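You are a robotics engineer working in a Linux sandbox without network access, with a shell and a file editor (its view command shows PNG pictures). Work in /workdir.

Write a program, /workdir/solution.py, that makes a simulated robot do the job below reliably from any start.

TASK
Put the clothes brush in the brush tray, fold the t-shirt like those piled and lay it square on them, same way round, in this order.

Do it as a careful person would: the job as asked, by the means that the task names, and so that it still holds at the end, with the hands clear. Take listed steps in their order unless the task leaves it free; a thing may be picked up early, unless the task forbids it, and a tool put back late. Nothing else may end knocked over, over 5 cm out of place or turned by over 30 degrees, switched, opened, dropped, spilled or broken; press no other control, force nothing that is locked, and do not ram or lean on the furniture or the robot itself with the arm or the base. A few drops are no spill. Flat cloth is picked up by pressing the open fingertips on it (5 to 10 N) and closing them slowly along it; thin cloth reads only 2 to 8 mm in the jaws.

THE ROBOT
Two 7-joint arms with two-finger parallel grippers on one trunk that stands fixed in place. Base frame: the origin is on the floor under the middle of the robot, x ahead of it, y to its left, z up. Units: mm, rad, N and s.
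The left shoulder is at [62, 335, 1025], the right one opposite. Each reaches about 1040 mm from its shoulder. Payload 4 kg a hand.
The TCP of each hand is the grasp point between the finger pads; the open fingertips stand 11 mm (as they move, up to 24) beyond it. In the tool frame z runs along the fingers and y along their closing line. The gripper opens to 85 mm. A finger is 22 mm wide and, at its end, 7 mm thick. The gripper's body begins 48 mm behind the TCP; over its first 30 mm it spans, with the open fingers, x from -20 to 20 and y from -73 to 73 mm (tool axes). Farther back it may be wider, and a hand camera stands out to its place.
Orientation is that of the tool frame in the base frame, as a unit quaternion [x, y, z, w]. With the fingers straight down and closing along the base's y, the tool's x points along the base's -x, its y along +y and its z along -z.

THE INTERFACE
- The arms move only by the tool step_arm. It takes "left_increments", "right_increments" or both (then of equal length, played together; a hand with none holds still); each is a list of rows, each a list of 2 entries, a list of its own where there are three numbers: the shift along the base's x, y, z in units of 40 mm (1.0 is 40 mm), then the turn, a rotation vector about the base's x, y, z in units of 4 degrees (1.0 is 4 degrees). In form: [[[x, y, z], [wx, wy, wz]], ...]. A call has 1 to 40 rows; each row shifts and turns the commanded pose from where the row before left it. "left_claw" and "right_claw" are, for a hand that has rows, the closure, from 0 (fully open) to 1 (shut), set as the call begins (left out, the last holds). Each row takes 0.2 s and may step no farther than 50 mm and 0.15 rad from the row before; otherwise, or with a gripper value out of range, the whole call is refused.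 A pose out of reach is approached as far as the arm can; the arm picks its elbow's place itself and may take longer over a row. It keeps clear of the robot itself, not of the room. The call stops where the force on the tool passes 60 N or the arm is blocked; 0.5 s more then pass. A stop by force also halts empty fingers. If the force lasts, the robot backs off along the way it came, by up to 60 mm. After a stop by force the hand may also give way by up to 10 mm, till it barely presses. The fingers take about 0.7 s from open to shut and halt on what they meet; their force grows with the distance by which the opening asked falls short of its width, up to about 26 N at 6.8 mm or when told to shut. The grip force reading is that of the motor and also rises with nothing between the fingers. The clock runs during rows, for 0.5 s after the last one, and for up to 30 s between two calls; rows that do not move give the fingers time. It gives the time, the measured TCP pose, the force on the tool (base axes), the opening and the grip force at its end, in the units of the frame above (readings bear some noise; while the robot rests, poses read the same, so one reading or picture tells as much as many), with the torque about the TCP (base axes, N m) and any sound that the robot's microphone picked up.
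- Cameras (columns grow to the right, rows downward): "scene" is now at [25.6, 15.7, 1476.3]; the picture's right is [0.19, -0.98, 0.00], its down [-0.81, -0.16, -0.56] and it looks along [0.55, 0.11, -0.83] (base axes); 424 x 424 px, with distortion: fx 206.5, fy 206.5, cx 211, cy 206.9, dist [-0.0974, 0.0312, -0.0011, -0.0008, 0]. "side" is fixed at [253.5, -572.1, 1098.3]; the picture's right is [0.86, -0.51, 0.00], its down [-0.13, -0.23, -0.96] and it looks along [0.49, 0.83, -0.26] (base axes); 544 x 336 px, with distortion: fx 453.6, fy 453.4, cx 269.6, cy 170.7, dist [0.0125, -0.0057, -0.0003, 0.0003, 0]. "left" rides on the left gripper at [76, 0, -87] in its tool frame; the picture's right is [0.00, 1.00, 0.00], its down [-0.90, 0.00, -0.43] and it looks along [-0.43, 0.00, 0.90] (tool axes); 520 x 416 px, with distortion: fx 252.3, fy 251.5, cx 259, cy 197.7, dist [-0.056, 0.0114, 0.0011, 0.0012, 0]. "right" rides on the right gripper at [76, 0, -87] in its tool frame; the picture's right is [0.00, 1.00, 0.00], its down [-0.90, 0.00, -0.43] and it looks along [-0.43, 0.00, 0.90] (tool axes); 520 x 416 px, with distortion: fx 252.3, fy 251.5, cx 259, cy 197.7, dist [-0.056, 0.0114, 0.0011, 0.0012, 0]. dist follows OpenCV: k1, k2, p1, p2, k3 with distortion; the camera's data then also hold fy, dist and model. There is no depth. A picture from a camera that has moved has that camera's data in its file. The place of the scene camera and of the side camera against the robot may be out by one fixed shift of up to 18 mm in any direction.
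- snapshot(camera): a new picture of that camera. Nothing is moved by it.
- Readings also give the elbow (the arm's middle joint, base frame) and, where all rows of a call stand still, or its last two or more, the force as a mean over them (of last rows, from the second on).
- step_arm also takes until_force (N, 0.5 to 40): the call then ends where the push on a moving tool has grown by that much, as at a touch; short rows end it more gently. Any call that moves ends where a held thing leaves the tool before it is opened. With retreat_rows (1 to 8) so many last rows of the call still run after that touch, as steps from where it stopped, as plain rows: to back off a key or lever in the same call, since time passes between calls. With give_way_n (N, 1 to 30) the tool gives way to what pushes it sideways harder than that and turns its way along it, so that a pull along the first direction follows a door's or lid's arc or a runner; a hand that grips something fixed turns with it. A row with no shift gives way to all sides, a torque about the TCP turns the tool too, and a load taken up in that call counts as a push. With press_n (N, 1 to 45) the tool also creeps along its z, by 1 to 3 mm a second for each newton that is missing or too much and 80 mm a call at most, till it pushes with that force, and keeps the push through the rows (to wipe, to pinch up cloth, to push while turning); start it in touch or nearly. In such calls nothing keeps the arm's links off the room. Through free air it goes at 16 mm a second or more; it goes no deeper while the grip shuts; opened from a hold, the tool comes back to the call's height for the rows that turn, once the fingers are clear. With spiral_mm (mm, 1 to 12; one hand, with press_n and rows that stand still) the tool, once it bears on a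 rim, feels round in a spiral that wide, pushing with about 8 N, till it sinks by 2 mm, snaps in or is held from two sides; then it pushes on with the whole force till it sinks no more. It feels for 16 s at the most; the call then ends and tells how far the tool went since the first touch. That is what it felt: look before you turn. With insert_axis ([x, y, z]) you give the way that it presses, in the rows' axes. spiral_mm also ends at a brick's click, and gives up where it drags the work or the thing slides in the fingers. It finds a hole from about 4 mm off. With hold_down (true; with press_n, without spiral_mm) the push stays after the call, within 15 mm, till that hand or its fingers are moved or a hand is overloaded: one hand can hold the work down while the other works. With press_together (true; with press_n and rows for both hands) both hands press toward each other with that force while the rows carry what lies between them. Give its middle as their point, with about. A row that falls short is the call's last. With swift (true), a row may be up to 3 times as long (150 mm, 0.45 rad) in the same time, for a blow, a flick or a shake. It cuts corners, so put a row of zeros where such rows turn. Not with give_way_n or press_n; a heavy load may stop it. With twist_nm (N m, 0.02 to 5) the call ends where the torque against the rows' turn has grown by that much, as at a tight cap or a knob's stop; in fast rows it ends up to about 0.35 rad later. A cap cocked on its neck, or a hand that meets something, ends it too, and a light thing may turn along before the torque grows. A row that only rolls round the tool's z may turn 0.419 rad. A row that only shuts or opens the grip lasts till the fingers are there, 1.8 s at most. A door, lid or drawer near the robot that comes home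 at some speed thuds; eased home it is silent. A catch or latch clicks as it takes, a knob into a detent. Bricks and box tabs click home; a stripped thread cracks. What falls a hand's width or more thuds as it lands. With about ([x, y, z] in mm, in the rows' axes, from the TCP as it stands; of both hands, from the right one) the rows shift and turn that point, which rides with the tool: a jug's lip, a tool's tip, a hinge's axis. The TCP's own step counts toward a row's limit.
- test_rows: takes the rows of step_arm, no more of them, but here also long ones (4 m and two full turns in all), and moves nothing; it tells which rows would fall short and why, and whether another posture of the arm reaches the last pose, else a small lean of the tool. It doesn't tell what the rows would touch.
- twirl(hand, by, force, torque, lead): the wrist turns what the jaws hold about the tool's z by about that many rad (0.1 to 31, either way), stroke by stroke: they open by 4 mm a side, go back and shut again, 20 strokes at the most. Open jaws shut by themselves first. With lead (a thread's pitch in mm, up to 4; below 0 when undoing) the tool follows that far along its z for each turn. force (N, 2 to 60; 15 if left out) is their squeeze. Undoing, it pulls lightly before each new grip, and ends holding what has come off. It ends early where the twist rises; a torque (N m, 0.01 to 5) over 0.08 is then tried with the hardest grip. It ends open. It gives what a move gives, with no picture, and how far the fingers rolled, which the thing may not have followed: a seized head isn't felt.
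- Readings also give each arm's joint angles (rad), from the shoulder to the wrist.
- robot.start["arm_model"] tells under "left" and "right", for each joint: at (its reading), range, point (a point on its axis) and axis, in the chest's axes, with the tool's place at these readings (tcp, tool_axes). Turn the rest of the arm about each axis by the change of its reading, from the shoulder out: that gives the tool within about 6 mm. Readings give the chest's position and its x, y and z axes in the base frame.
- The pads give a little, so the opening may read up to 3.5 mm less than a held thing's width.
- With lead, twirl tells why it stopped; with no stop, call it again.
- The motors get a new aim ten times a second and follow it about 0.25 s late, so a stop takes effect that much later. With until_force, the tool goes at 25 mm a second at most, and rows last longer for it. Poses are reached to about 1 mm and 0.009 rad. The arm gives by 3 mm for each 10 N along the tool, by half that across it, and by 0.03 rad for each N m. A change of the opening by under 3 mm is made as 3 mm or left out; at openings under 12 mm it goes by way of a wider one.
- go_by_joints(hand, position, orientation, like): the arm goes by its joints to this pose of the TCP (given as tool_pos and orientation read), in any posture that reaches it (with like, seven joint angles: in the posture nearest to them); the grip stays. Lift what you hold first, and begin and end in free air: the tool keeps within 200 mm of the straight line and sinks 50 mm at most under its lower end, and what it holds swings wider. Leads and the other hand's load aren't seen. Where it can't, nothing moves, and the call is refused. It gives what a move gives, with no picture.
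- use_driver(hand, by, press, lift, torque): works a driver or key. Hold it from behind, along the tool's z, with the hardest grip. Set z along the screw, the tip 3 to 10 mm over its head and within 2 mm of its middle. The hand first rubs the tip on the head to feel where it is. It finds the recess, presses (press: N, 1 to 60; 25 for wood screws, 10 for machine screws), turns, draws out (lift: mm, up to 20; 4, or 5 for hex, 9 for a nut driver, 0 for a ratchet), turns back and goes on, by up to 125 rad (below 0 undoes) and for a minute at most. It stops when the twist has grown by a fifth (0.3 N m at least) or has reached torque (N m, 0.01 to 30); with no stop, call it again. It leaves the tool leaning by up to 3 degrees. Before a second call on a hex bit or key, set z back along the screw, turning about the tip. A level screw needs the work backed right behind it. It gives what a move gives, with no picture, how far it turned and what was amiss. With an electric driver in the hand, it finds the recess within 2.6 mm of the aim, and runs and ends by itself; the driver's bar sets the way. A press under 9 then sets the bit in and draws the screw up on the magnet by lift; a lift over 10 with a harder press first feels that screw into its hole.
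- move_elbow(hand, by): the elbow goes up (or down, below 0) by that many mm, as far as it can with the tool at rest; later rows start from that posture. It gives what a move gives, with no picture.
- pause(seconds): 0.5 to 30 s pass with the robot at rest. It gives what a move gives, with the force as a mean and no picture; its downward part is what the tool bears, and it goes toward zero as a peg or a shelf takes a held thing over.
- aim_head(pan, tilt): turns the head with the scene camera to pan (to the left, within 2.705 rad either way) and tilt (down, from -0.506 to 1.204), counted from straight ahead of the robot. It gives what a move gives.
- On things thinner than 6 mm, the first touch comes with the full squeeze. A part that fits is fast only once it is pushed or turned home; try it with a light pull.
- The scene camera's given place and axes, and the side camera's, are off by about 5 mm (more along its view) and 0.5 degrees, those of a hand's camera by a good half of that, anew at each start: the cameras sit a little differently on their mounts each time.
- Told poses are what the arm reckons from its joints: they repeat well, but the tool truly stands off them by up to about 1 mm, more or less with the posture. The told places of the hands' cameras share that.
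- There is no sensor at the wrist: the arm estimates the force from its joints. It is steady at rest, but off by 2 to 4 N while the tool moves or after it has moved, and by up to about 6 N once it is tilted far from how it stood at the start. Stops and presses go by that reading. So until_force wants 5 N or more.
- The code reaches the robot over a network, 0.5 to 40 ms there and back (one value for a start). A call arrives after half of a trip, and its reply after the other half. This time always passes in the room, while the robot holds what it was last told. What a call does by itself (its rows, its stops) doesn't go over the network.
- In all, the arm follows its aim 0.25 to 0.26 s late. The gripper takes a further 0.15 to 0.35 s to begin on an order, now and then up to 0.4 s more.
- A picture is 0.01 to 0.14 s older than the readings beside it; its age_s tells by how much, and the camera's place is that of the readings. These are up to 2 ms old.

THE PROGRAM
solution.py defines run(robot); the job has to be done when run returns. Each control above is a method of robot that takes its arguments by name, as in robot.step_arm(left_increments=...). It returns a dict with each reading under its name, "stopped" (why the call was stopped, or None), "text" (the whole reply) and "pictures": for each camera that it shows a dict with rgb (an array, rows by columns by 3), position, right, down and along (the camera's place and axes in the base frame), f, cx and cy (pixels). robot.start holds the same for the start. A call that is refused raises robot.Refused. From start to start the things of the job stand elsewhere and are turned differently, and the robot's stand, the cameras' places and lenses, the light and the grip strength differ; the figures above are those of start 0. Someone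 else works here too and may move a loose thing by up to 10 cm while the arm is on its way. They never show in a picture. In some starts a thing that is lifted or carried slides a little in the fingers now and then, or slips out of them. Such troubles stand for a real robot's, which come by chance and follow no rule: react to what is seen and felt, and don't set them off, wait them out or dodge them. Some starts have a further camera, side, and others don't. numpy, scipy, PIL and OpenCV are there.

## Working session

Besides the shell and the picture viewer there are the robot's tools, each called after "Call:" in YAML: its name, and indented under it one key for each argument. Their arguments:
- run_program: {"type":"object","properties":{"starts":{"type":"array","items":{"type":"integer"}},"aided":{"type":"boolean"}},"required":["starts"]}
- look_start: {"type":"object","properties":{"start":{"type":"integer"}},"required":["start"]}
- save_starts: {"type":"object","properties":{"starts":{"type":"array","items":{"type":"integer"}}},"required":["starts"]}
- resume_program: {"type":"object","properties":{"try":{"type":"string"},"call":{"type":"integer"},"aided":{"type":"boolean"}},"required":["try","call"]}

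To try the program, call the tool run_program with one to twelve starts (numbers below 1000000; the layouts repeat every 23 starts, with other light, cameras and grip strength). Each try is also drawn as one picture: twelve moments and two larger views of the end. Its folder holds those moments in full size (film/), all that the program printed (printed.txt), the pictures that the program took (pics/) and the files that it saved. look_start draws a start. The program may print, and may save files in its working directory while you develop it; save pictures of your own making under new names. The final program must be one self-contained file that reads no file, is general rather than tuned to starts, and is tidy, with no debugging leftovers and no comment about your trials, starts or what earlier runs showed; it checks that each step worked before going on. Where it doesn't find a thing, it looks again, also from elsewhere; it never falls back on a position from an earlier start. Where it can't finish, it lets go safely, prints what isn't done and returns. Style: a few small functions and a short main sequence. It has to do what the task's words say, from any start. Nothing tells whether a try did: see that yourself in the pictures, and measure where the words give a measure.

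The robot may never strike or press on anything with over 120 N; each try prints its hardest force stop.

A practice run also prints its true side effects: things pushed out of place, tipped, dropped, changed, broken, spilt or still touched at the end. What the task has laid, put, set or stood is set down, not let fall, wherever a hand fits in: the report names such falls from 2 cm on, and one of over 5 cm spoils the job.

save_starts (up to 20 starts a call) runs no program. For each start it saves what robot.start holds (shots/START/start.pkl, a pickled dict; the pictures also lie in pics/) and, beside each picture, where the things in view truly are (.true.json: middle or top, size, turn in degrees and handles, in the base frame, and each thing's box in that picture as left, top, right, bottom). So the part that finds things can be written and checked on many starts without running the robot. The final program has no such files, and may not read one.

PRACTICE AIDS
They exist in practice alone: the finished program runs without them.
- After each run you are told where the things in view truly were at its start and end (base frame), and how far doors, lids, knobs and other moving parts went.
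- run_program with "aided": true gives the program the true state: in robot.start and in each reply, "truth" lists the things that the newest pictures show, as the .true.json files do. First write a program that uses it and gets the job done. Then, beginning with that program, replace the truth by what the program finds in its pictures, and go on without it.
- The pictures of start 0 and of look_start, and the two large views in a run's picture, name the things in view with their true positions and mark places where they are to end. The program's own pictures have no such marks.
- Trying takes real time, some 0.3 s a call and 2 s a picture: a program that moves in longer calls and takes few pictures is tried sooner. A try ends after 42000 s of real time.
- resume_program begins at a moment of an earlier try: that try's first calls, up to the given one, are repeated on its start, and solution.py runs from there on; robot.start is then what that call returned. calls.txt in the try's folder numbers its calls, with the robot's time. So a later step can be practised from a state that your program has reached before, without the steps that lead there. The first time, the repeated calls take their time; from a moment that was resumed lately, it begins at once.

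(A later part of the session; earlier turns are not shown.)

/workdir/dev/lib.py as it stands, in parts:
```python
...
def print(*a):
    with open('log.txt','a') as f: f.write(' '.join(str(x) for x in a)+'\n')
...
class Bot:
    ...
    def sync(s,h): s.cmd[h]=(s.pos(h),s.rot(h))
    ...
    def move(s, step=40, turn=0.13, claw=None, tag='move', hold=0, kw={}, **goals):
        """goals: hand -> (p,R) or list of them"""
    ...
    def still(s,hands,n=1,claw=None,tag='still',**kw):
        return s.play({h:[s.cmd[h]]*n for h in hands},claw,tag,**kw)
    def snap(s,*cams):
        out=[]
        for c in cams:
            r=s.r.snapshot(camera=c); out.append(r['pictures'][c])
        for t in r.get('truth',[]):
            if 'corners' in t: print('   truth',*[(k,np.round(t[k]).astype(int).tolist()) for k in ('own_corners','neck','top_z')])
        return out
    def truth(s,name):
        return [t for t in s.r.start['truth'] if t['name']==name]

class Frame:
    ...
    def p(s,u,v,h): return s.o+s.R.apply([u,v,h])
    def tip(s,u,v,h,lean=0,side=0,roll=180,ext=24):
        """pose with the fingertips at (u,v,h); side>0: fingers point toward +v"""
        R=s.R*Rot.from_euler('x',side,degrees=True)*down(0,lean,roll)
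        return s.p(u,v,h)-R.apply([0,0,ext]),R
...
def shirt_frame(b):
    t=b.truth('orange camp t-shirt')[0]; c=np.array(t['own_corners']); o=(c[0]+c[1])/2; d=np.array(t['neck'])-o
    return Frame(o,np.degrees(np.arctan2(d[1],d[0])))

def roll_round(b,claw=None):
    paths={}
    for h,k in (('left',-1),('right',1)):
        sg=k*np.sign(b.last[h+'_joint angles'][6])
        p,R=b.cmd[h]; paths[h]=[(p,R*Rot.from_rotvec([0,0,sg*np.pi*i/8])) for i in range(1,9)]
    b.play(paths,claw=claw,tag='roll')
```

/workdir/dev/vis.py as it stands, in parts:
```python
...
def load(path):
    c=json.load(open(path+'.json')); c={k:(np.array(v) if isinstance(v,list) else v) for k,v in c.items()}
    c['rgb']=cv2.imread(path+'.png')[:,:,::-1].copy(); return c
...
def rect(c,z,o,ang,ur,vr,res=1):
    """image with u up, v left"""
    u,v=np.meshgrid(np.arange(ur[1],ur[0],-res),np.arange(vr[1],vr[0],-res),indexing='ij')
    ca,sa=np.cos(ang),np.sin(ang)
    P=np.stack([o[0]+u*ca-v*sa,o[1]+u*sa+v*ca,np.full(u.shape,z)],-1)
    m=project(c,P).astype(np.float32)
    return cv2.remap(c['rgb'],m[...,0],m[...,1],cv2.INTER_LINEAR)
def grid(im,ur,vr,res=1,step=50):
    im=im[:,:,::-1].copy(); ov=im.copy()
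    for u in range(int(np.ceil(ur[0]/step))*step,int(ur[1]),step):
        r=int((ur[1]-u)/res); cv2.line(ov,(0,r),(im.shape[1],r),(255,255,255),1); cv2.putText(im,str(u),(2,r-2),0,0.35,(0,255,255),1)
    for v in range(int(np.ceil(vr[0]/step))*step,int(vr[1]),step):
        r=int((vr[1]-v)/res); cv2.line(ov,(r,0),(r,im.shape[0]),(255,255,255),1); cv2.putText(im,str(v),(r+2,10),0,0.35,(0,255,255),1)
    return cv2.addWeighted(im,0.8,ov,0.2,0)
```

View /workdir/pics/a.png

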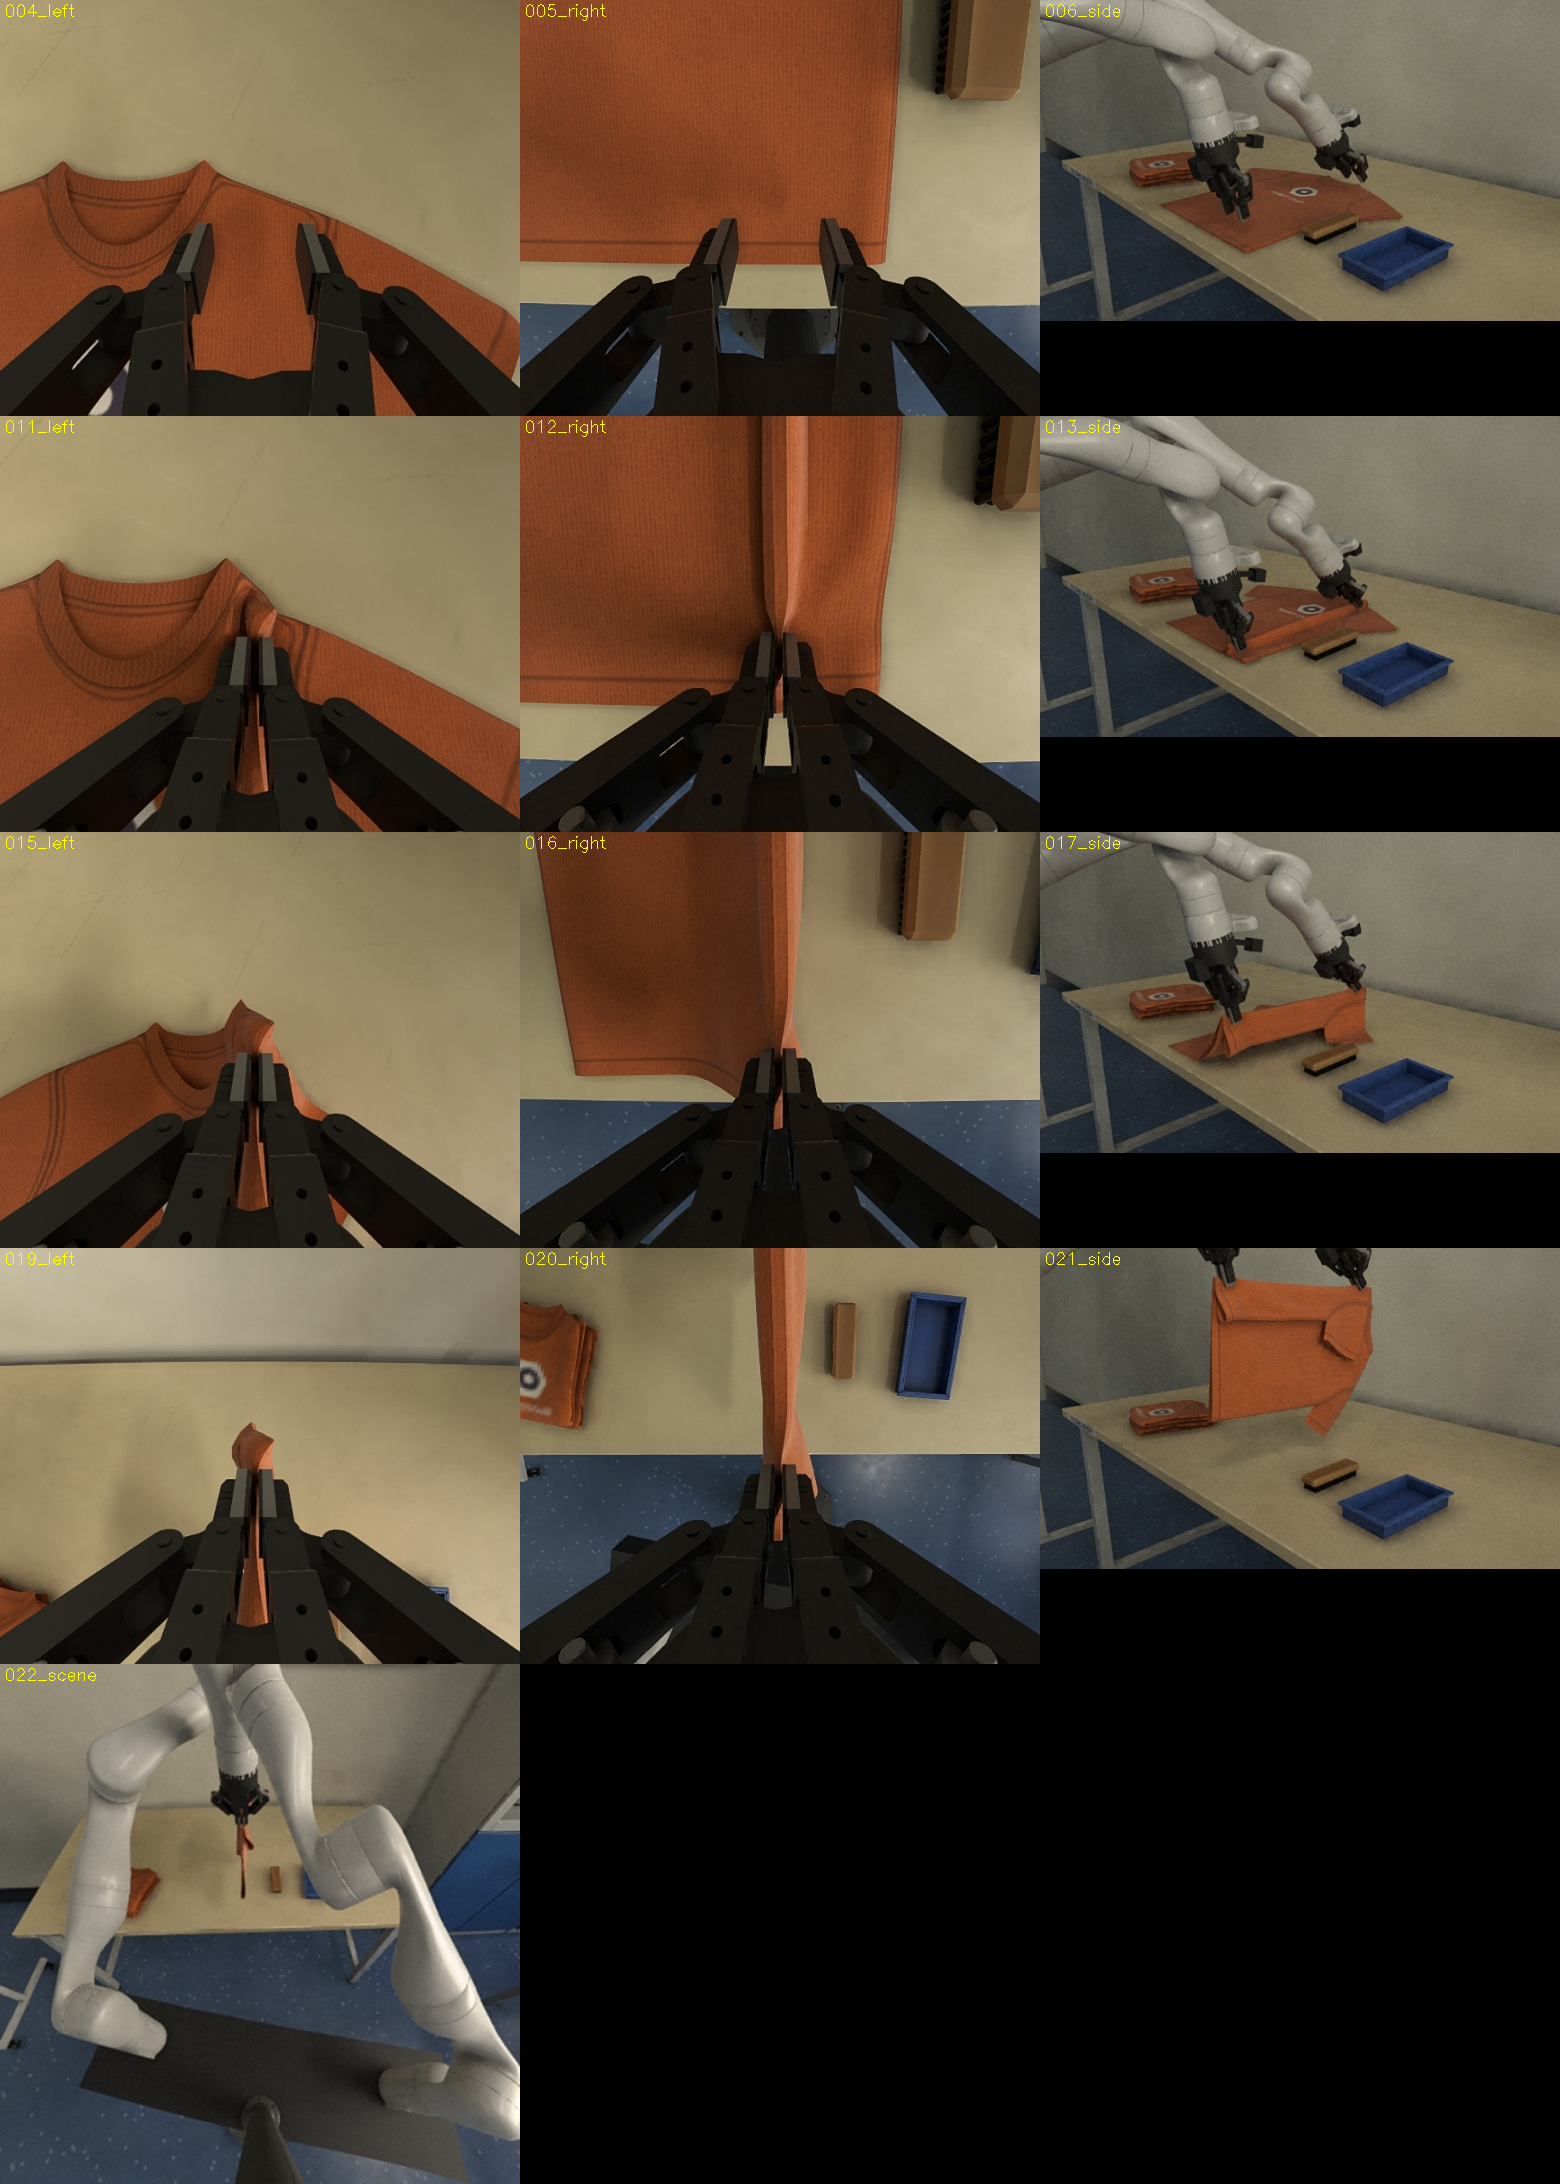

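```bash
cd /workdir; python3 - <<'EOF'
import json, glob, numpy as np
for i in range(23):
    T={}
    for f in glob.glob(f'shots/{i}/pics/*.true.json'):
        for x in json.load(open(f))['things']:
            if 'centre' in x: T[x['name']+('_lo' if x['name'].startswith('folded') and x['centre'][2]<760 else '')]=x
    s=T['orange camp t-shirt']; c=np.array(s['own_corners'])[:,:2]; o=(c[0]+c[1])/2; d=np.array(s['neck'][:2])-o; a=np.arctan2(d[1],d[0])
    R=np.array([[np.cos(a),np.sin(a)],[-np.sin(a),np.cos(a)]])
    out=f'{i:2d} hem {o.round()} yaw {np.degrees(a):5.1f} '
    for n,k in (('clothes brush',0),('brush tray',0),('folded camp t-shirt',90)):
        if n in T: out+=f"| {n[:5]} {(R@(np.array(T[n]['centre'][:2])-o)).round()} {T[n]['yaw']+k-np.degrees(a):.0f} "
    print(out, T.get('folded camp t-shirt',{}).get('centre'))
EOF
cat > dev/e3.py <<'EOF'
def brush(b):
    t=b.truth('clothes brush')[0]; B=Frame(t['centre'],t['yaw'])
    t=[t for t in b.truth('brush tray') if 'top' in t][0]; T=Frame(t['top'],t['yaw'])
    b.move(right=[B.tip(0,0,90,15)],claw=1-62/85,step=48)
    b.move(right=[B.tip(0,0,11,15)],step=30)
    b.still(['right'],1,claw=1)
    b.move(right=[B.tip(0,0,80,15),T.tip(0,0,80,15),T.tip(0,0,25,15)],step=35)
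    b.move(right=[T.tip(0,0,10,15)],step=5,kw=dict(until_force=5))
    b.still(['right'],1,claw=1-50/85)
    b.move(right=[T.tip(0,0,200,15)],step=40)
def pile_frame(b):
    t=max(b.truth('folded camp t-shirt'),key=lambda t:t['centre'][2]); return Frame(t['centre'],t['yaw']+90)
def strip_frame(F,rot=45,uc=190,vc=0):
    c=F.p(uc,vc,0); return Frame(Frame(c,F.yaw+rot).p(-223,0,0),F.yaw+rot)
def blend(A,B,k):
    return Frame(A.o+(B.o-A.o)*k,A.yaw+(B.yaw-A.yaw)*k)
def sides(b,F,S,C,W=42,LL=42,LR=20,UL=388,UR=35):
    def path(pts,**k):
        return b.move(left=[G.tip(UL+st,v,h,LL) for G,v,h,st in pts],right=[G.tip(UR,v,h,LR) for G,v,h,st in pts],**k)
    path([(F,-C,150,0),(F,-C,40,0)],step=48,claw=1-W/85)
    b.move(left=F.tip(UL,-C,9,LL),right=F.tip(UR,-C,5,LR),step=20)
    b.still(['left','right'],2,claw=1,press_n=7,tag='shut')
    path([(F,-C,60,0)],step=25); b.sync('left'); b.sync('right')
    path([(blend(F,S,k),-C,60+290*k,3) for k in (0.125,0.25,0.375,0.5,0.625,0.75,0.875,1)],step=48)
    b.snap('side')
    T=3*C-345
    path([(S,T+5,330,3),(S,C+5,2*C-17,3)],step=25)
    b.snap('side','left','right')
    path([(S,20,C,3)],step=25)
    b.snap('side')
    path([(S,-C+22,10,3)],step=20)
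    b.snap('side','left','right')
    b.still(['left','right'],1,claw=0.7)
    path([(S,-C-15,12,3),(S,-C-30,120,3)],step=25)
    b.snap('side','left','right')
    b.move(left=S.tip(223,0,260,25),right=S.tip(-100,-200,250,15),step=48,claw=0)
    b.snap('left')
def run(robot):
    b=Bot(robot); F=shirt_frame(b); print(F.o,F.yaw); P=pile_frame(b); S=strip_frame(F)
    k=[478,514,520,528].index(min([478,514,520,528],key=lambda x:abs(x-F.o[0])))
    C,W2=[(92,60),(86,60),(86,85),(92,42)][k]; print('variant',k,C,W2)
    roll_round(b); brush(b); sides(b,F,S,C)
    G=Frame(S.p(223,0,0),S.yaw-90)
    b.move(left=[G.tip(0,0,100),G.tip(0,0,30)],step=48,claw=1-W2/85)
    b.move(left=G.tip(0,0,8,ext={42:22.6,60:19,85:11}[W2]),step=15)
    b.still(['left'],2,claw=1,press_n=7,tag='shut2')
    b.snap('side','left')
    b.move(left=G.tip(0,0,110),step=25); b.sync('left')
    b.snap('side','left')
    b.move(left=G.tip(0,0,280),step=30)
    b.snap('side','left','scene')
    Q=Frame(P.o,P.yaw-90)
    b.move(left=Q.tip(0,125,265,0,20),step=35)
    b.snap('side','left')
    b.move(left=[Q.tip(0,110,235,0,25),Q.tip(0,10,140,0,40)],step=22)
    b.snap('side','left')
    b.move(left=[Q.tip(0,-90,60,0,55)],step=20)
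    b.snap('side','left')
    b.still(['left'],1,claw=0.65)
    b.move(left=[Q.tip(0,-140,80,0,55),P.tip(0,0,280,25)],step=35)
    b.still(['left'],1,claw=0)
    b.snap('side','left')
EOF
cat dev/lib.py dev/e3.py > solution.py
```

```text
 0 hem [478. 240.] yaw  12.9 | cloth [ 172. -207.] 0 | brush [ 162. -364.] -4 | folde [145. 367.] -13  [538.0, 631.0, 771.0]
 1 hem [514. 182.] yaw   4.0 | cloth [ 108. -217.] -14 | brush [ 154. -401.] 25  None
 2 hem [520. 250.] yaw   2.4 | cloth [ 100. -224.] 18 | brush [  95. -382.] 4 | folde [142. 380.] 15  [645.0, 635.0, 771.0]
 3 hem [528. 159.] yaw   9.1 | cloth [  75. -216.] 21 | brush [ 134. -403.] 14  None
 4 hem [503. 154.] yaw  11.2 | cloth [ 105. -229.] -14 | brush [ 120. -344.] 8 | folde [203. 388.] 2  [627.0, 575.0, 771.0]
 5 hem [515. 126.] yaw   8.1 | cloth [ 103. -235.] -14 | brush [ 112. -398.] -12  None
 6 hem [510. 177.] yaw  13.4 | cloth [  65. -238.] 9 | brush [  94. -354.] -8 | folde [133. 359.] 14  [555.0, 557.0, 771.0]
 7 hem [530. 204.] yaw   2.2 | cloth [  68. -225.] -19 | brush [ 116. -370.] -8 | folde [164. 368.] 2  [679.0, 577.0, 771.0]
 8 hem [502. 186.] yaw   4.8 | cloth [  80. -233.] 7 | brush [ 124. -397.] -25  None
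 9 hem [506. 179.] yaw   4.1 | cloth [  58. -215.] -8 | brush [ 163. -387.] -18 | folde [158. 378.] -13  [637.0, 567.0, 771.0]
10 hem [503. 311.] yaw   9.5 | cloth [ 157. -210.] -18 | brush [  99. -390.] 37  None
11 hem [520. 116.] yaw   6.7 | cloth [ 123. -234.] -10 | brush [ 152. -371.] -26 | folde [154. 375.] -20  [630.0, 507.0, 771.0]
12 hem [519. 157.] yaw   7.9 | cloth [ 128. -226.] 0 | brush [ 131. -381.] 30 | folde [186. 402.] -11  [648.0, 581.0, 771.0]
13 hem [504. 186.] yaw   5.6 | cloth [ 100. -196.] 5 | brush [  93. -376.] -19  None
14 hem [528. 144.] yaw  -0.9 | cloth [ 163. -229.] 14 | brush [ 197. -373.] -33 | folde [124. 380.] 5  [658.0, 522.0, 771.0]
15 hem [533. 244.] yaw  -0.7 | cloth [  59. -210.] -8 | brush [  97. -393.] 24  None
16 hem [525. 169.] yaw   2.6 | cloth [ 172. -240.] -14 | brush [  94. -404.] 18 | folde [119. 363.] -4  [627.0, 537.0, 771.0]
17 hem [507. 170.] yaw   4.1 | cloth [ 129. -271.] -2 | brush [ 119. -392.] -14  None
18 hem [536. 202.] yaw   0.1 | cloth [  89. -231.] -8 | brush [  95. -378.] 39  None
19 hem [515. 116.] yaw   8.3 | cloth [ 121. -204.] -1 | brush [ 146. -418.] -38  None
20 hem [500. 200.] yaw   7.6 | cloth [  68. -221.] 2 | brush [ 128. -361.] 9 | folde [187. 380.] 1  [636.0, 602.0, 771.0]
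21 hem [517. 136.] yaw   9.4 | cloth [ 120. -248.] -10 | brush [ 104. -383.] -14  None
22 hem [493. 249.] yaw  13.4 | cloth [ 130. -248.] -22 | brush [  98. -366.] 4  None
```

Call:
run_program:
  starts: [0,1,2,3]
  aided: true

```text
start 0: the program ran to its end; ended at 63 s after 57 calls; force stops 0; side effects: none; picture: runs/006_start0/film.png
truly, at the start (base frame, mm): clothes brush middle [692.0, 77.0, 754.0], turned 13.0 degrees; brush tray top [717.0, -78.0, 744.0], turned 9.0 degrees; orange camp t-shirt middle [704.0, 292.0, 742.0], its own corners (two of the hem, then the upper outer ends) [[441.0, 403.0, 742.0], [515.0, 78.0, 742.0], [872.0, 71.0, 743.0], [760.0, 563.0, 743.0]], the middle of its top edge [901.0, 337.0, 742.0], 100% lying open; folded camp t-shirt middle [538.0, 631.0, 771.0], turned -90.0 degrees; folded camp t-shirt middle [537.0, 620.0, 750.0], turned -92.0 degrees; brush tray middle [717.0, -78.0, 754.0], turned 9.0 degrees
truly, at the end (base frame, mm): clothes brush middle [717.0, -78.0, 758.0], turned 9.0 degrees; brush tray top [717.0, -78.0, 744.0], turned 9.0 degrees; orange camp t-shirt middle [532.0, 629.0, 803.0], its own corners (two of the hem, then the upper outer ends) [[606.0, 645.0, 792.0], [590.0, 562.0, 799.0], [584.0, 641.0, 805.0], [569.0, 613.0, 789.0]], the middle of its top edge [633.0, 600.0, 804.0], 21% lying open; brush tray middle [717.0, -78.0, 754.0], turned 9.0 degrees; folded camp t-shirt middle [538.0, 631.0, 771.0], turned -90.0 degrees; folded camp t-shirt middle [537.0, 620.0, 750.0], turned -92.0 degrees

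start 1: the program crashed; ended at 0 s after 0 calls; force stops 0; side effects: none; picture: runs/006_start1/film.png
truly, at the start (base frame, mm): clothes brush middle [637.0, -26.0, 754.0], turned -10.0 degrees; brush tray top [696.0, -207.0, 744.0], turned 29.0 degrees; orange camp t-shirt middle [745.0, 199.0, 742.0], its own corners (two of the hem, then the upper outer ends) [[502.0, 349.0, 742.0], [526.0, 16.0, 742.0], [877.0, -45.0, 743.0], [842.0, 458.0, 743.0]], the middle of its top edge [947.0, 213.0, 742.0], 100% lying open; brush tray middle [696.0, -207.0, 754.0], turned 29.0 degrees
truly, at the end (base frame, mm): clothes brush middle [637.0, -26.0, 754.0], turned -10.0 degrees; brush tray top [696.0, -207.0, 744.0], turned 29.0 degrees; orange camp t-shirt middle [745.0, 199.0, 742.0], its own corners (two of the hem, then the upper outer ends) [[502.0, 349.0, 742.0], [526.0, 16.0, 742.0], [877.0, -45.0, 743.0], [842.0, 458.0, 743.0]], the middle of its top edge [947.0, 213.0, 742.0], 100% lying open; brush tray middle [696.0, -207.0, 754.0], turned 29.0 degrees
Traceback (most recent call last):
  File "solution.py", line 131, in run
    b=Bot(robot); F=shirt_frame(b); print(F.o,F.yaw); P=pile_frame(b); S=strip_frame(F)
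                                                        ~~~~~~~~~~^^^
  File "solution.py", line 104, in pile_frame
    t=max(b.truth('folded camp t-shirt'),key=lambda t:t['centre'][2]); return Frame(t['centre'],t['yaw']+90)
ValueError: max() iterable argument is empty

start 2: the program crashed; ended at 35 s after 13 calls; force stops 0; side effects: camp tee is still touched; picture: runs/006_start2/film.png
truly, at the start (base frame, mm): clothes brush middle [629.0, 30.0, 754.0], turned 20.0 degrees; brush tray top [631.0, -128.0, 744.0], turned 6.0 degrees; orange camp t-shirt middle [751.0, 259.0, 742.0], its own corners (two of the hem, then the upper outer ends) [[512.0, 416.0, 742.0], [527.0, 83.0, 742.0], [876.0, 12.0, 743.0], [854.0, 517.0, 743.0]], the middle of its top edge [953.0, 268.0, 742.0], 100% lying open; brush tray middle [631.0, -128.0, 754.0], turned 6.0 degrees; folded camp t-shirt middle [645.0, 635.0, 771.0], turned -73.0 degrees; folded camp t-shirt middle [648.0, 633.0, 750.0], turned -76.0 degrees
truly, at the end (base frame, mm): clothes brush middle [631.0, -128.0, 758.0], turned 6.0 degrees; brush tray top [631.0, -128.0, 744.0], turned 6.0 degrees; orange camp t-shirt middle [783.0, 196.0, 927.0], its own corners (two of the hem, then the upper outer ends) [[599.0, 40.0, 818.0], [622.0, 41.0, 994.0], [889.0, 247.0, 879.0], [818.0, 308.0, 741.0]], the middle of its top edge [943.0, 317.0, 944.0], 16% lying open; brush tray middle [631.0, -128.0, 754.0], turned 6.0 degrees
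Traceback (most recent call last):
  File "solution.py", line 134, in run
    roll_round(b); brush(b); sides(b,F,S,C)
                             ~~~~~^^^^^^^^^
  File "solution.py", line 116, in sides
    path([(blend(F,S,k),-C,60+290*k,3) for k in (0.125,0.25,0.375,0.5,0.625,0.75,0.875,1)],step=48)
    ~~~~^^^^^^^^^^^^^^^^^^^^^^^^^^^^^^^^^^^^^^^^^^^^^^^^^^^^^^^^^^^^^^^^^^^^^^^^^^^^^^^^^^^^^^^^^^^
  File "solution.py", line 111, in path
    return b.move(left=[G.tip(UL+st,v,h,LL) for G,v,h,st in pts],right=[G.tip(UR,v,h,LR) for G,v,h,st in pts],**k)
           ~~~~~~^^^^^^^^^^^^^^^^^^^^^^^^^^^^^^^^^^^^^^^^^^^^^^^^^^^^^^^^^^^^^^^^^^^^^^^^^^^^^^^^^^^^^^^^^^^^^^^^^
  File "solution.py", line 61, in move
    return s.play(paths,claw,tag,**kw)
           ~~~~~~^^^^^^^^^^^^^^^^^^^^^
  File "solution.py", line 44, in play
    print(s.last['text']); raise RuntimeError('short '+h+' '+tag)
                           ^^^^^^^^^^^^^^^^^^^^^^^^^^^^^^^^^^^^^^
RuntimeError: short left move

start 3: the program crashed; ended at 0 s after 0 calls; force stops 0; side effects: none; picture: runs/006_start3/film.png
truly, at the start (base frame, mm): clothes brush middle [636.0, -42.0, 754.0], turned 30.0 degrees; brush tray top [724.0, -218.0, 744.0], turned 23.0 degrees; orange camp t-shirt middle [757.0, 196.0, 742.0], its own corners (two of the hem, then the upper outer ends) [[501.0, 323.0, 742.0], [554.0, -5.0, 742.0], [910.0, -35.0, 743.0], [830.0, 463.0, 743.0]], the middle of its top edge [957.0, 228.0, 742.0], 100% lying open; brush tray middle [724.0, -218.0, 754.0], turned 23.0 degrees
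truly, at the end (base frame, mm): clothes brush middle [636.0, -42.0, 754.0], turned 30.0 degrees; brush tray top [724.0, -218.0, 744.0], turned 23.0 degrees; orange camp t-shirt middle [757.0, 196.0, 742.0], its own corners (two of the hem, then the upper outer ends) [[501.0, 323.0, 742.0], [554.0, -5.0, 742.0], [910.0, -35.0, 743.0], [830.0, 463.0, 743.0]], the middle of its top edge [957.0, 228.0, 742.0], 100% lying open; brush tray middle [724.0, -218.0, 754.0], turned 23.0 degrees
Traceback (most recent call last):
  File "solution.py", line 131, in run
    b=Bot(robot); F=shirt_frame(b); print(F.o,F.yaw); P=pile_frame(b); S=strip_frame(F)
                                                        ~~~~~~~~~~^^^
  File "solution.py", line 104, in pile_frame
    t=max(b.truth('folded camp t-shirt'),key=lambda t:t['centre'][2]); return Frame(t['centre'],t['yaw']+90)
ValueError: max() iterable argument is empty
```

```bash
cd /workdir; for d in $(ls -d runs/* | tail -4 | head -1); do cut -c1-170 $d/log.txt | uniq; done
```

```text
[478.  240.5 740. ] 12.851093069837866
variant 0 92 60
roll t=3.3 wall=5  | l [486.6, 395.3, 1058.5] F[0.9, -1.0, 1.4] w85.2 g0.1 | r [452.7, -78.2, 1062.6] F[-0.5, -0.5, 0.4] w85.2 g0.0
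move t=5.5 wall=9  | r [685.7, 75.4, 852.4] F[0.4, -1.4, -0.1] w62.4 g0.0
move t=6.6 wall=11  | r [685.8, 75.8, 773.9] F[-0.4, 0.1, -0.4] w62.4 g0.0
still t=8.4 wall=15  | r [685.9, 75.1, 773.9] F[-0.3, -0.4, -0.1] w40.0 g25.8
move t=10.7 wall=19  | r [711.5, -79.4, 788.2] F[-0.5, -0.4, 0.2] w40.0 g25.3
move t=12.1 wall=23 stopped in row 3 (right hand): the force on the tool changed by as muc | r [711.8, -79.1, 777.7] F[-1.4, -0.5, 0.3] w40.0 g25.7
still t=13.2 wall=24  | r [710.9, -79.5, 777.7] F[-1.5, -0.3, 0.0] w50.0 g0.1
move t=14.7 wall=26  | r [709.6, -79.2, 963.4] F[0.1, -0.8, 0.7] w50.0 g0.1
move t=17.9 wall=30  | l [861.4, 232.6, 797.3] F[1.7, -0.5, 0.2] w42.0 g0.0 | r [523.4, 156.7, 801.7] F[0.2, 0.1, -0.1] w42.0 g0.1
move t=18.9 wall=35  | l [861.4, 233.2, 766.7] F[3.1, -1.1, 1.4] w42.0 g0.0 | r [524.0, 157.2, 767.3] F[0.0, 0.2, 0.3] w42.0 g0.0
shut t=24.6 wall=158  | l [869.5, 233.6, 767.2] F[0.8, -2.4, 10.2] w4.0 g10.1 | r [527.7, 157.0, 768.0] F[0.7, -0.1, 6.9] w4.4 g3.6
move t=25.8 wall=187  | l [859.3, 235.0, 809.2] F[0.6, -0.1, 0.1] w3.6 g8.8 | r [521.8, 157.1, 817.4] F[-0.3, 0.6, -0.1] w4.4 g3.4
move t=28.6 wall=244  | l [821.2, 362.1, 1107.5] F[1.7, -0.1, 0.3] w3.6 g8.6 | r [637.6, 67.5, 1112.4] F[-0.1, -0.6, 0.0] w4.0 g2.7
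   truth ('own_corners', [[638, 37, 849], [635, 41, 1034], [834, 303, 953], [775, 350, 758]]) ('neck', [854, 408, 1005]) ('top_z', 1104)
move t=31.6 wall=310  | l [662.8, 463.1, 924.7] F[2.1, -1.2, -0.4] w3.6 g8.7 | r [477.4, 167.7, 928.9] F[0.2, -0.5, 0.9] w4.0 g3.5
   truth ('own_corners', [[541, 103, 742], [475, 142, 851], [681, 404, 771], [754, 332, 741]]) ('neck', [691, 514, 823]) ('top_z', 921)
move t=33.2 wall=340  | l [728.1, 422.2, 849.9] F[0.9, -1.9, 0.4] w3.6 g8.8 | r [542.3, 127.8, 853.8] F[-0.1, -0.1, -0.5] w4.0 g3.2
   truth ('own_corners', [[540, 104, 742], [529, 108, 776], [684, 404, 753], [754, 332, 741]]) ('neck', [730, 486, 754]) ('top_z', 845)
move t=35.1 wall=392  | l [804.9, 375.3, 769.7] F[1.9, -0.8, 3.4] w3.6 g8.8 | r [618.6, 80.1, 772.8] F[-0.1, 0.2, 1.4] w4.4 g2.7
   truth ('own_corners', [[546, 100, 742], [568, 83, 741], [711, 389, 750], [784, 319, 741]]) ('neck', [772, 461, 742]) ('top_z', 768)
still t=36.2 wall=421  | l [804.0, 374.4, 768.7] F[2.6, -2.3, 2.4] w25.6 g0.1 | r [618.8, 79.8, 771.6] F[0.4, -0.1, 0.9] w25.2 g0.1
move t=38.1 wall=449  | l [847.8, 346.7, 877.7] F[1.6, -2.1, -1.5] w25.6 g0.1 | r [662.1, 52.1, 882.8] F[-0.3, -0.3, 0.5] w25.2 g0.2
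   truth ('own_corners', [[556, 98, 742], [576, 86, 741], [729, 382, 750], [800, 309, 741]]) ('neck', [794, 451, 742]) ('top_z', 767)
move t=39.9 wall=453  | l [657.9, 274.5, 1021.3] F[1.6, 0.5, -0.3] w85.2 g0.0 | r [657.6, -101.8, 1012.6] F[0.8, -1.0, 0.9] w85.2 g0.0
   truth ('own_corners', [[556, 98, 742], [576, 86, 741], [729, 382, 750], [800, 309, 741]]) ('neck', [794, 451, 742]) ('top_z', 767)
move t=43.4 wall=460  | l [664.1, 283.7, 795.1] F[-0.4, -1.1, 0.9] w60.4 g0.0
move t=44.3 wall=468  | l [663.8, 283.2, 767.2] F[0.0, -1.1, 0.7] w60.4 g0.2
shut2 t=46.8 wall=535  | l [664.6, 283.3, 770.0] F[1.2, -3.1, 6.6] w7.6 g21.1
   truth ('own_corners', [[565, 126, 742], [576, 117, 742], [713, 362, 750], [788, 294, 741]]) ('neck', [771, 433, 742]) ('top_z', 778)
move t=48.3 wall=574  | l [661.9, 282.8, 870.4] F[1.5, -0.1, -0.2] w7.2 g20.3
   truth ('own_corners', [[579, 179, 742], [590, 164, 741], [688, 329, 766], [739, 245, 741]]) ('neck', [746, 393, 742]) ('top_z', 873)
move t=50.0 wall=614  | l [663.0, 282.6, 1044.4] F[0.7, -1.7, -1.1] w7.2 g20.8
   truth ('own_corners', [[649, 276, 833], [651, 252, 813], [670, 296, 893], [679, 246, 889]]) ('neck', [730, 324, 846]) ('top_z', 1045)
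move t=52.5 wall=663  | l [654.5, 631.2, 1028.1] F[2.5, -1.6, -0.2] w7.2 g19.9
   truth ('own_corners', [[654, 633, 816], [624, 571, 783], [685, 632, 874], [642, 596, 874]]) ('neck', [737, 593, 833]) ('top_z', 1028)
move t=54.9 wall=714  | l [532.8, 630.7, 898.2] F[1.8, -0.9, 1.2] w6.8 g19.8
   truth ('own_corners', [[642, 633, 784], [623, 570, 783], [643, 638, 793], [586, 618, 792]]) ('neck', [691, 598, 762]) ('top_z', 900)
move t=56.8 wall=759  | l [429.1, 630.8, 813.7] F[2.6, 0.1, 2.2] w6.8 g19.9
   truth ('own_corners', [[604, 643, 794], [588, 563, 801], [581, 641, 806], [568, 613, 790]]) ('neck', [630, 599, 806]) ('top_z', 834)
still t=57.9 wall=784  | l [429.0, 630.8, 813.7] F[2.6, -0.7, 1.8] w30.0 g0.0
move t=61.4 wall=798  | l [528.6, 630.8, 1042.0] F[1.9, -0.7, 0.3] w30.0 g0.1
still t=62.9 wall=799  | l [528.7, 630.6, 1042.1] F[2.0, -0.7, 0.4] w85.2 g0.1
   truth ('own_corners', [[606, 645, 792], [590, 562, 799], [584, 641, 805], [569, 613, 789]]) ('neck', [633, 600, 804]) ('top_z', 833)
```

```bash
cd /workdir; cat > dev/mont.py <<'EOF'
import sys, glob, cv2, numpy as np, os
# usage: mont.py run_dir out cols width pattern...   (env CROP=x0,y0,x1,y1 crops side pictures)
d,out,cols,w=sys.argv[1],sys.argv[2],int(sys.argv[3]),int(sys.argv[4])
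fs=[]
for p in sys.argv[5:]:
    fs+=sorted(glob.glob(f'{d}/{p}.png'))
ims=[]
for f in fs:
    im=cv2.imread(f)
    if 'side' in f and os.environ.get('CROP'):
        x0,y0,x1,y1=map(int,os.environ['CROP'].split(',')); im=im[y0:y1,x0:x1]
    im=cv2.resize(im,(w,round(im.shape[0]*w/im.shape[1])),interpolation=cv2.INTER_AREA if w<im.shape[1] else cv2.INTER_CUBIC)
    name=os.path.basename(f)[:-4]
    if '*' in d or '[' in d: name=f.split('/')[1][4:]+' '+name
    cv2.putText(im,name,(4,16),0,0.5,(0,255,255),1); ims.append(im)
rows=[]
for r in range(0,len(ims),cols):
    R=ims[r:r+cols]; h=max(i.shape[0] for i in R)
    row=np.zeros((h,w*cols,3),np.uint8)
    for k,i in enumerate(R): row[:i.shape[0],k*w:k*w+i.shape[1]]=i
    rows.append(row)
cv2.imwrite(out,np.vstack(rows)); print(len(ims))
EOF
CROP=20,20,370,270 python3 dev/mont.py runs/006_start0/pics pics/a.png 4 400 '0[1-9]*_side'; python3 dev/mont.py runs/006_start0/pics pics/b.png 4 400 '0[1-9]*_left'; grep -A30 '^time' runs/006_start2/log.txt | grep -i 'reach\|stopp\|joint an\|pos:'
```

```text
12
11
left_tool_pos: [897.1, 288.1, 1043.6]
left_joint angles: [0.243, 1.218, -0.031, 0.021, 0.59, 1.414, -0.846]
left hand out of reach, approached as far as the arm can: row 8 (row 8: joint 4 at its end (1 is at the shoulder); short by 30.0 mm and 0.07 rad)
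right_tool_pos: [631.8, 67.7, 1076.6]
right_joint angles: [0.489, 0.735, -0.262, 0.764, 0.154, 1.306, 0.063]
```

View /workdir/pics/a.png

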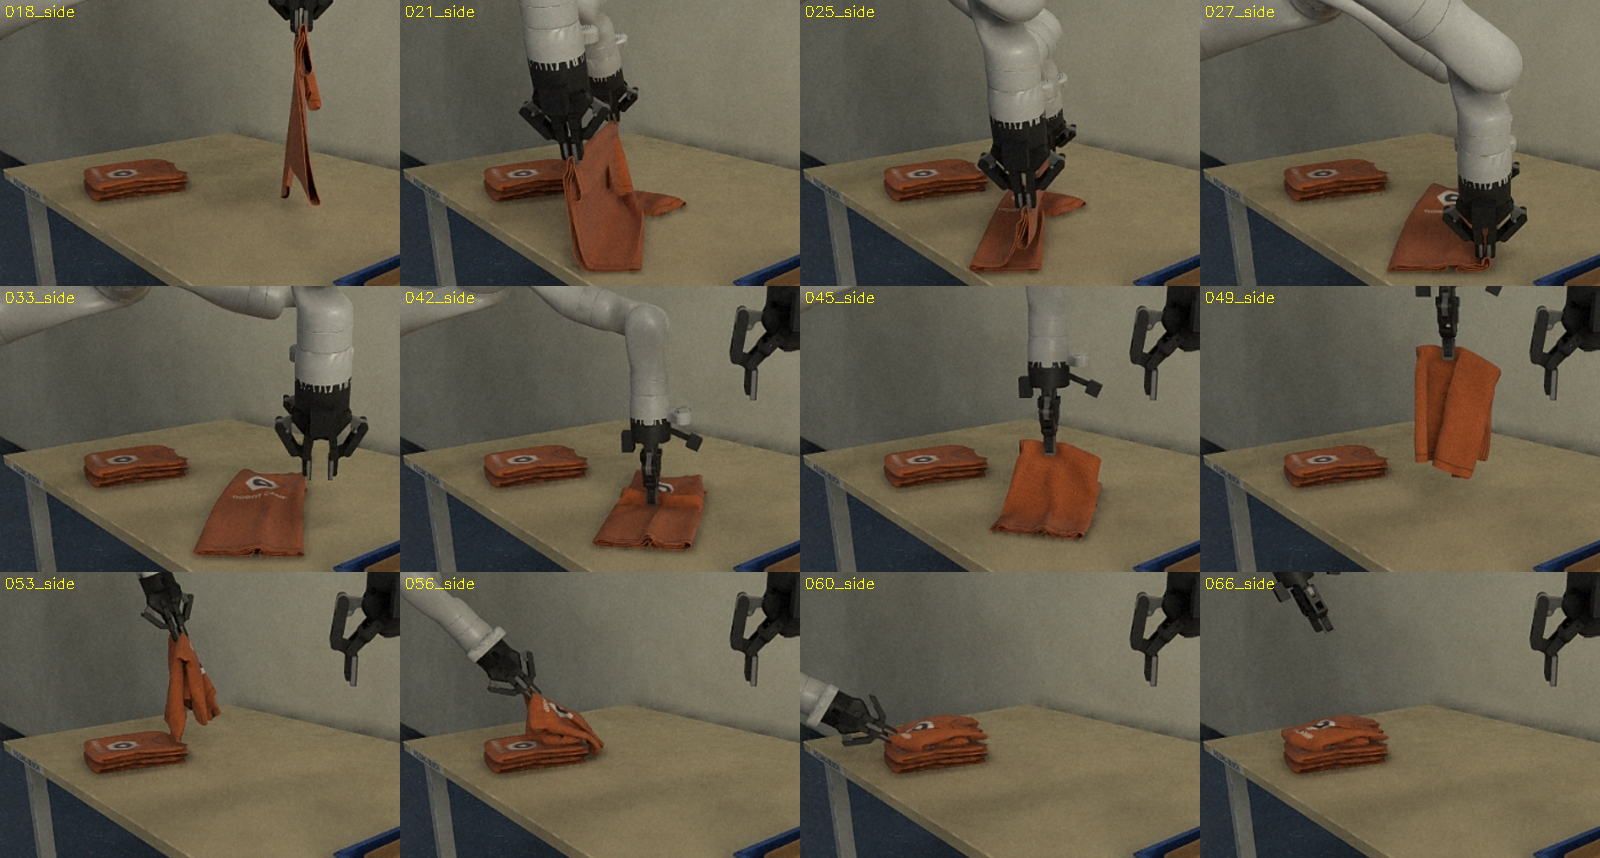

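View /workdir/pics/b.png

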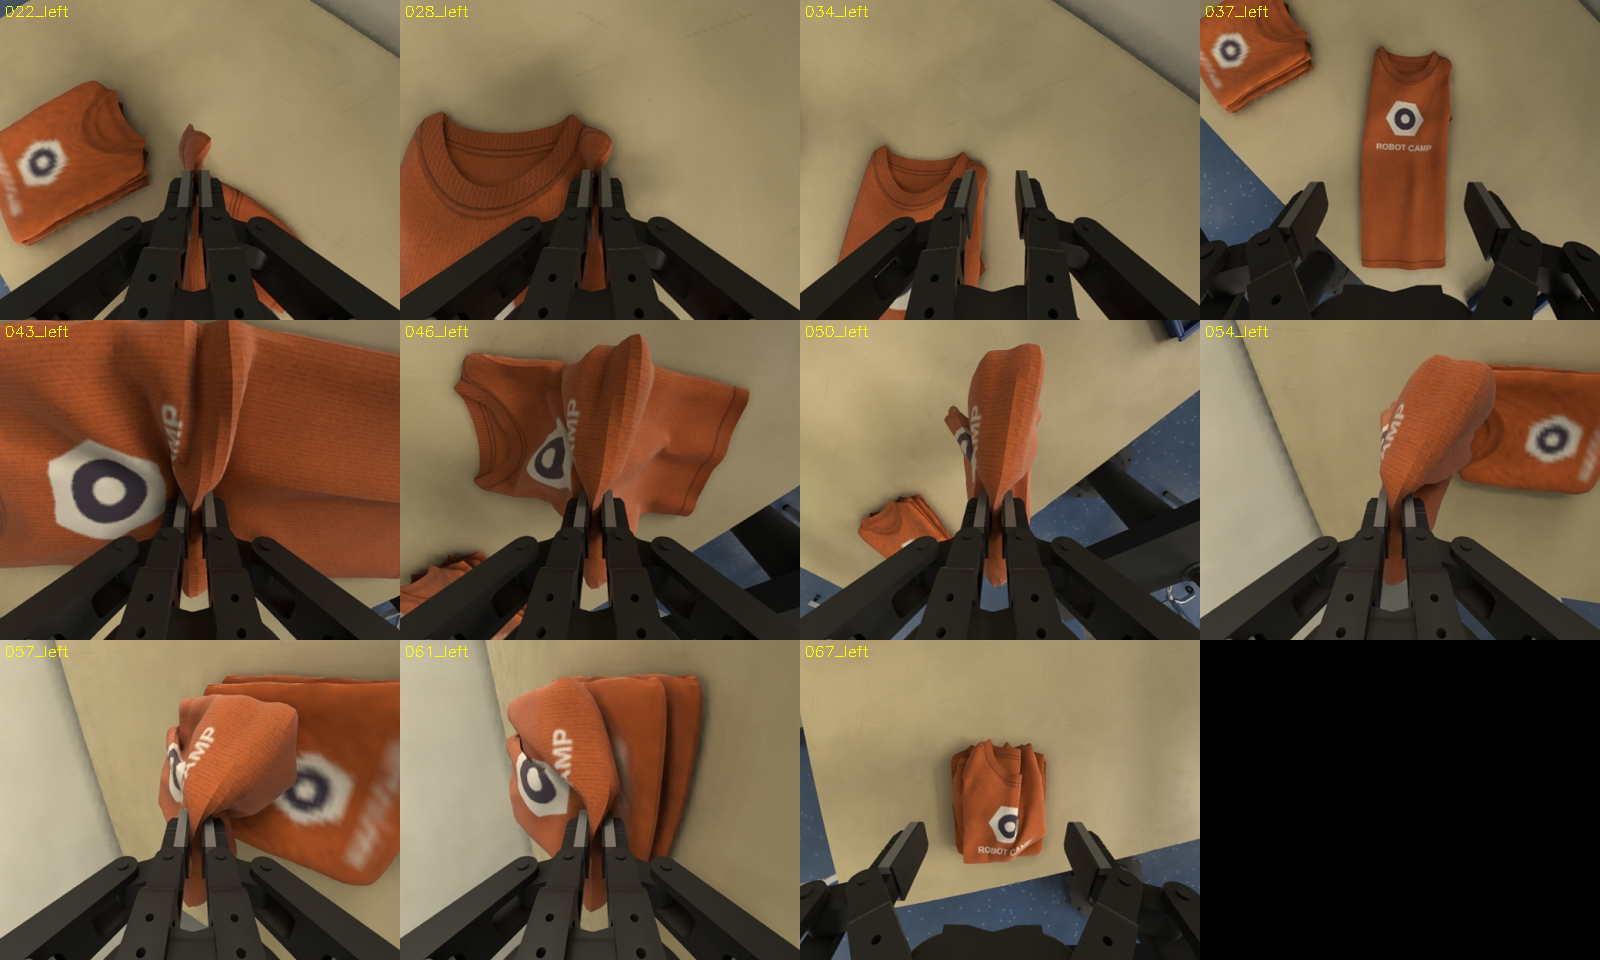

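```bash
cd /workdir; python3 - <<'EOF'
import sys; sys.path.insert(0,'dev')
from vis import *
o=np.array([478,240.5]); a=np.radians(12.85); c=o+190*np.array([np.cos(a),np.sin(a)]); a2=a+np.pi/4; o2=c-223*np.array([np.cos(a2),np.sin(a2)])
A=grid(rect(load('runs/006_start0/pics/037_left'),747,o2,a2,(-40,480),(-170,170),0.7),(-40,480),(-170,170),0.7)
B=grid(rect(load('runs/006_start0/pics/067_left'),800,(538,631),0,(-182,182),(-150,150),0.49),(-182,182),(-150,150),0.49)
C=cv2.imread('runs/006_start0/pics/066_side.png')[110:220,60:220]; C=cv2.resize(C,(500,344),interpolation=cv2.INTER_CUBIC)
D=cv2.imread('runs/006_start0/pics/049_side.png')[20:220,170:330]; D=cv2.resize(D,(319,399),interpolation=cv2.INTER_CUBIC)
E=np.zeros((743,500,3),np.uint8); E[:344]=C; E[344:,:319]=D
print(A.shape,B.shape)
cv2.imwrite('pics/a.png',np.hstack([A[:743],B[:743],E]))
EOF
cat runs/006_start0/calls.txt | tr '\n' ';'
```

```text
(743, 486, 3) (743, 613, 3)
1 3.3 s step_arm;2 5.5 s step_arm;3 6.6 s step_arm;4 8.4 s step_arm;5 10.7 s step_arm;6 12.1 s step_arm;7 13.2 s step_arm;8 14.7 s step_arm;9 17.9 s step_arm;10 18.9 s step_arm;11 24.6 s step_arm;12 25.8 s step_arm;13 28.6 s step_arm;14 28.6 s snapshot;15 31.6 s step_arm;16 31.6 s snapshot;17 31.7 s snapshot;18 31.7 s snapshot;19 33.2 s step_arm;20 33.2 s snapshot;21 35.1 s step_arm;22 35.1 s snapshot;23 35.1 s snapshot;24 35.1 s snapshot;25 36.2 s step_arm;26 38.1 s step_arm;27 38.1 s snapshot;28 38.1 s snapshot;29 38.2 s snapshot;30 39.9 s step_arm;31 39.9 s snapshot;32 43.4 s step_arm;33 44.3 s step_arm;34 46.8 s step_arm;35 46.8 s snapshot;36 46.8 s snapshot;37 48.3 s step_arm;38 48.3 s snapshot;39 48.3 s snapshot;40 50.0 s step_arm;41 50.0 s snapshot;42 50.0 s snapshot;43 50.0 s snapshot;44 52.5 s step_arm;45 52.5 s snapshot;46 52.6 s snapshot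;47 54.9 s step_arm;48 54.9 s snapshot;49 54.9 s snapshot;50 56.8 s step_arm;51 56.8 s snapshot;52 56.8 s snapshot;53 57.9 s step_arm;54 61.4 s step_arm;55 62.9 s step_arm;56 62.9 s snapshot;57 62.9 s snapshot;
```

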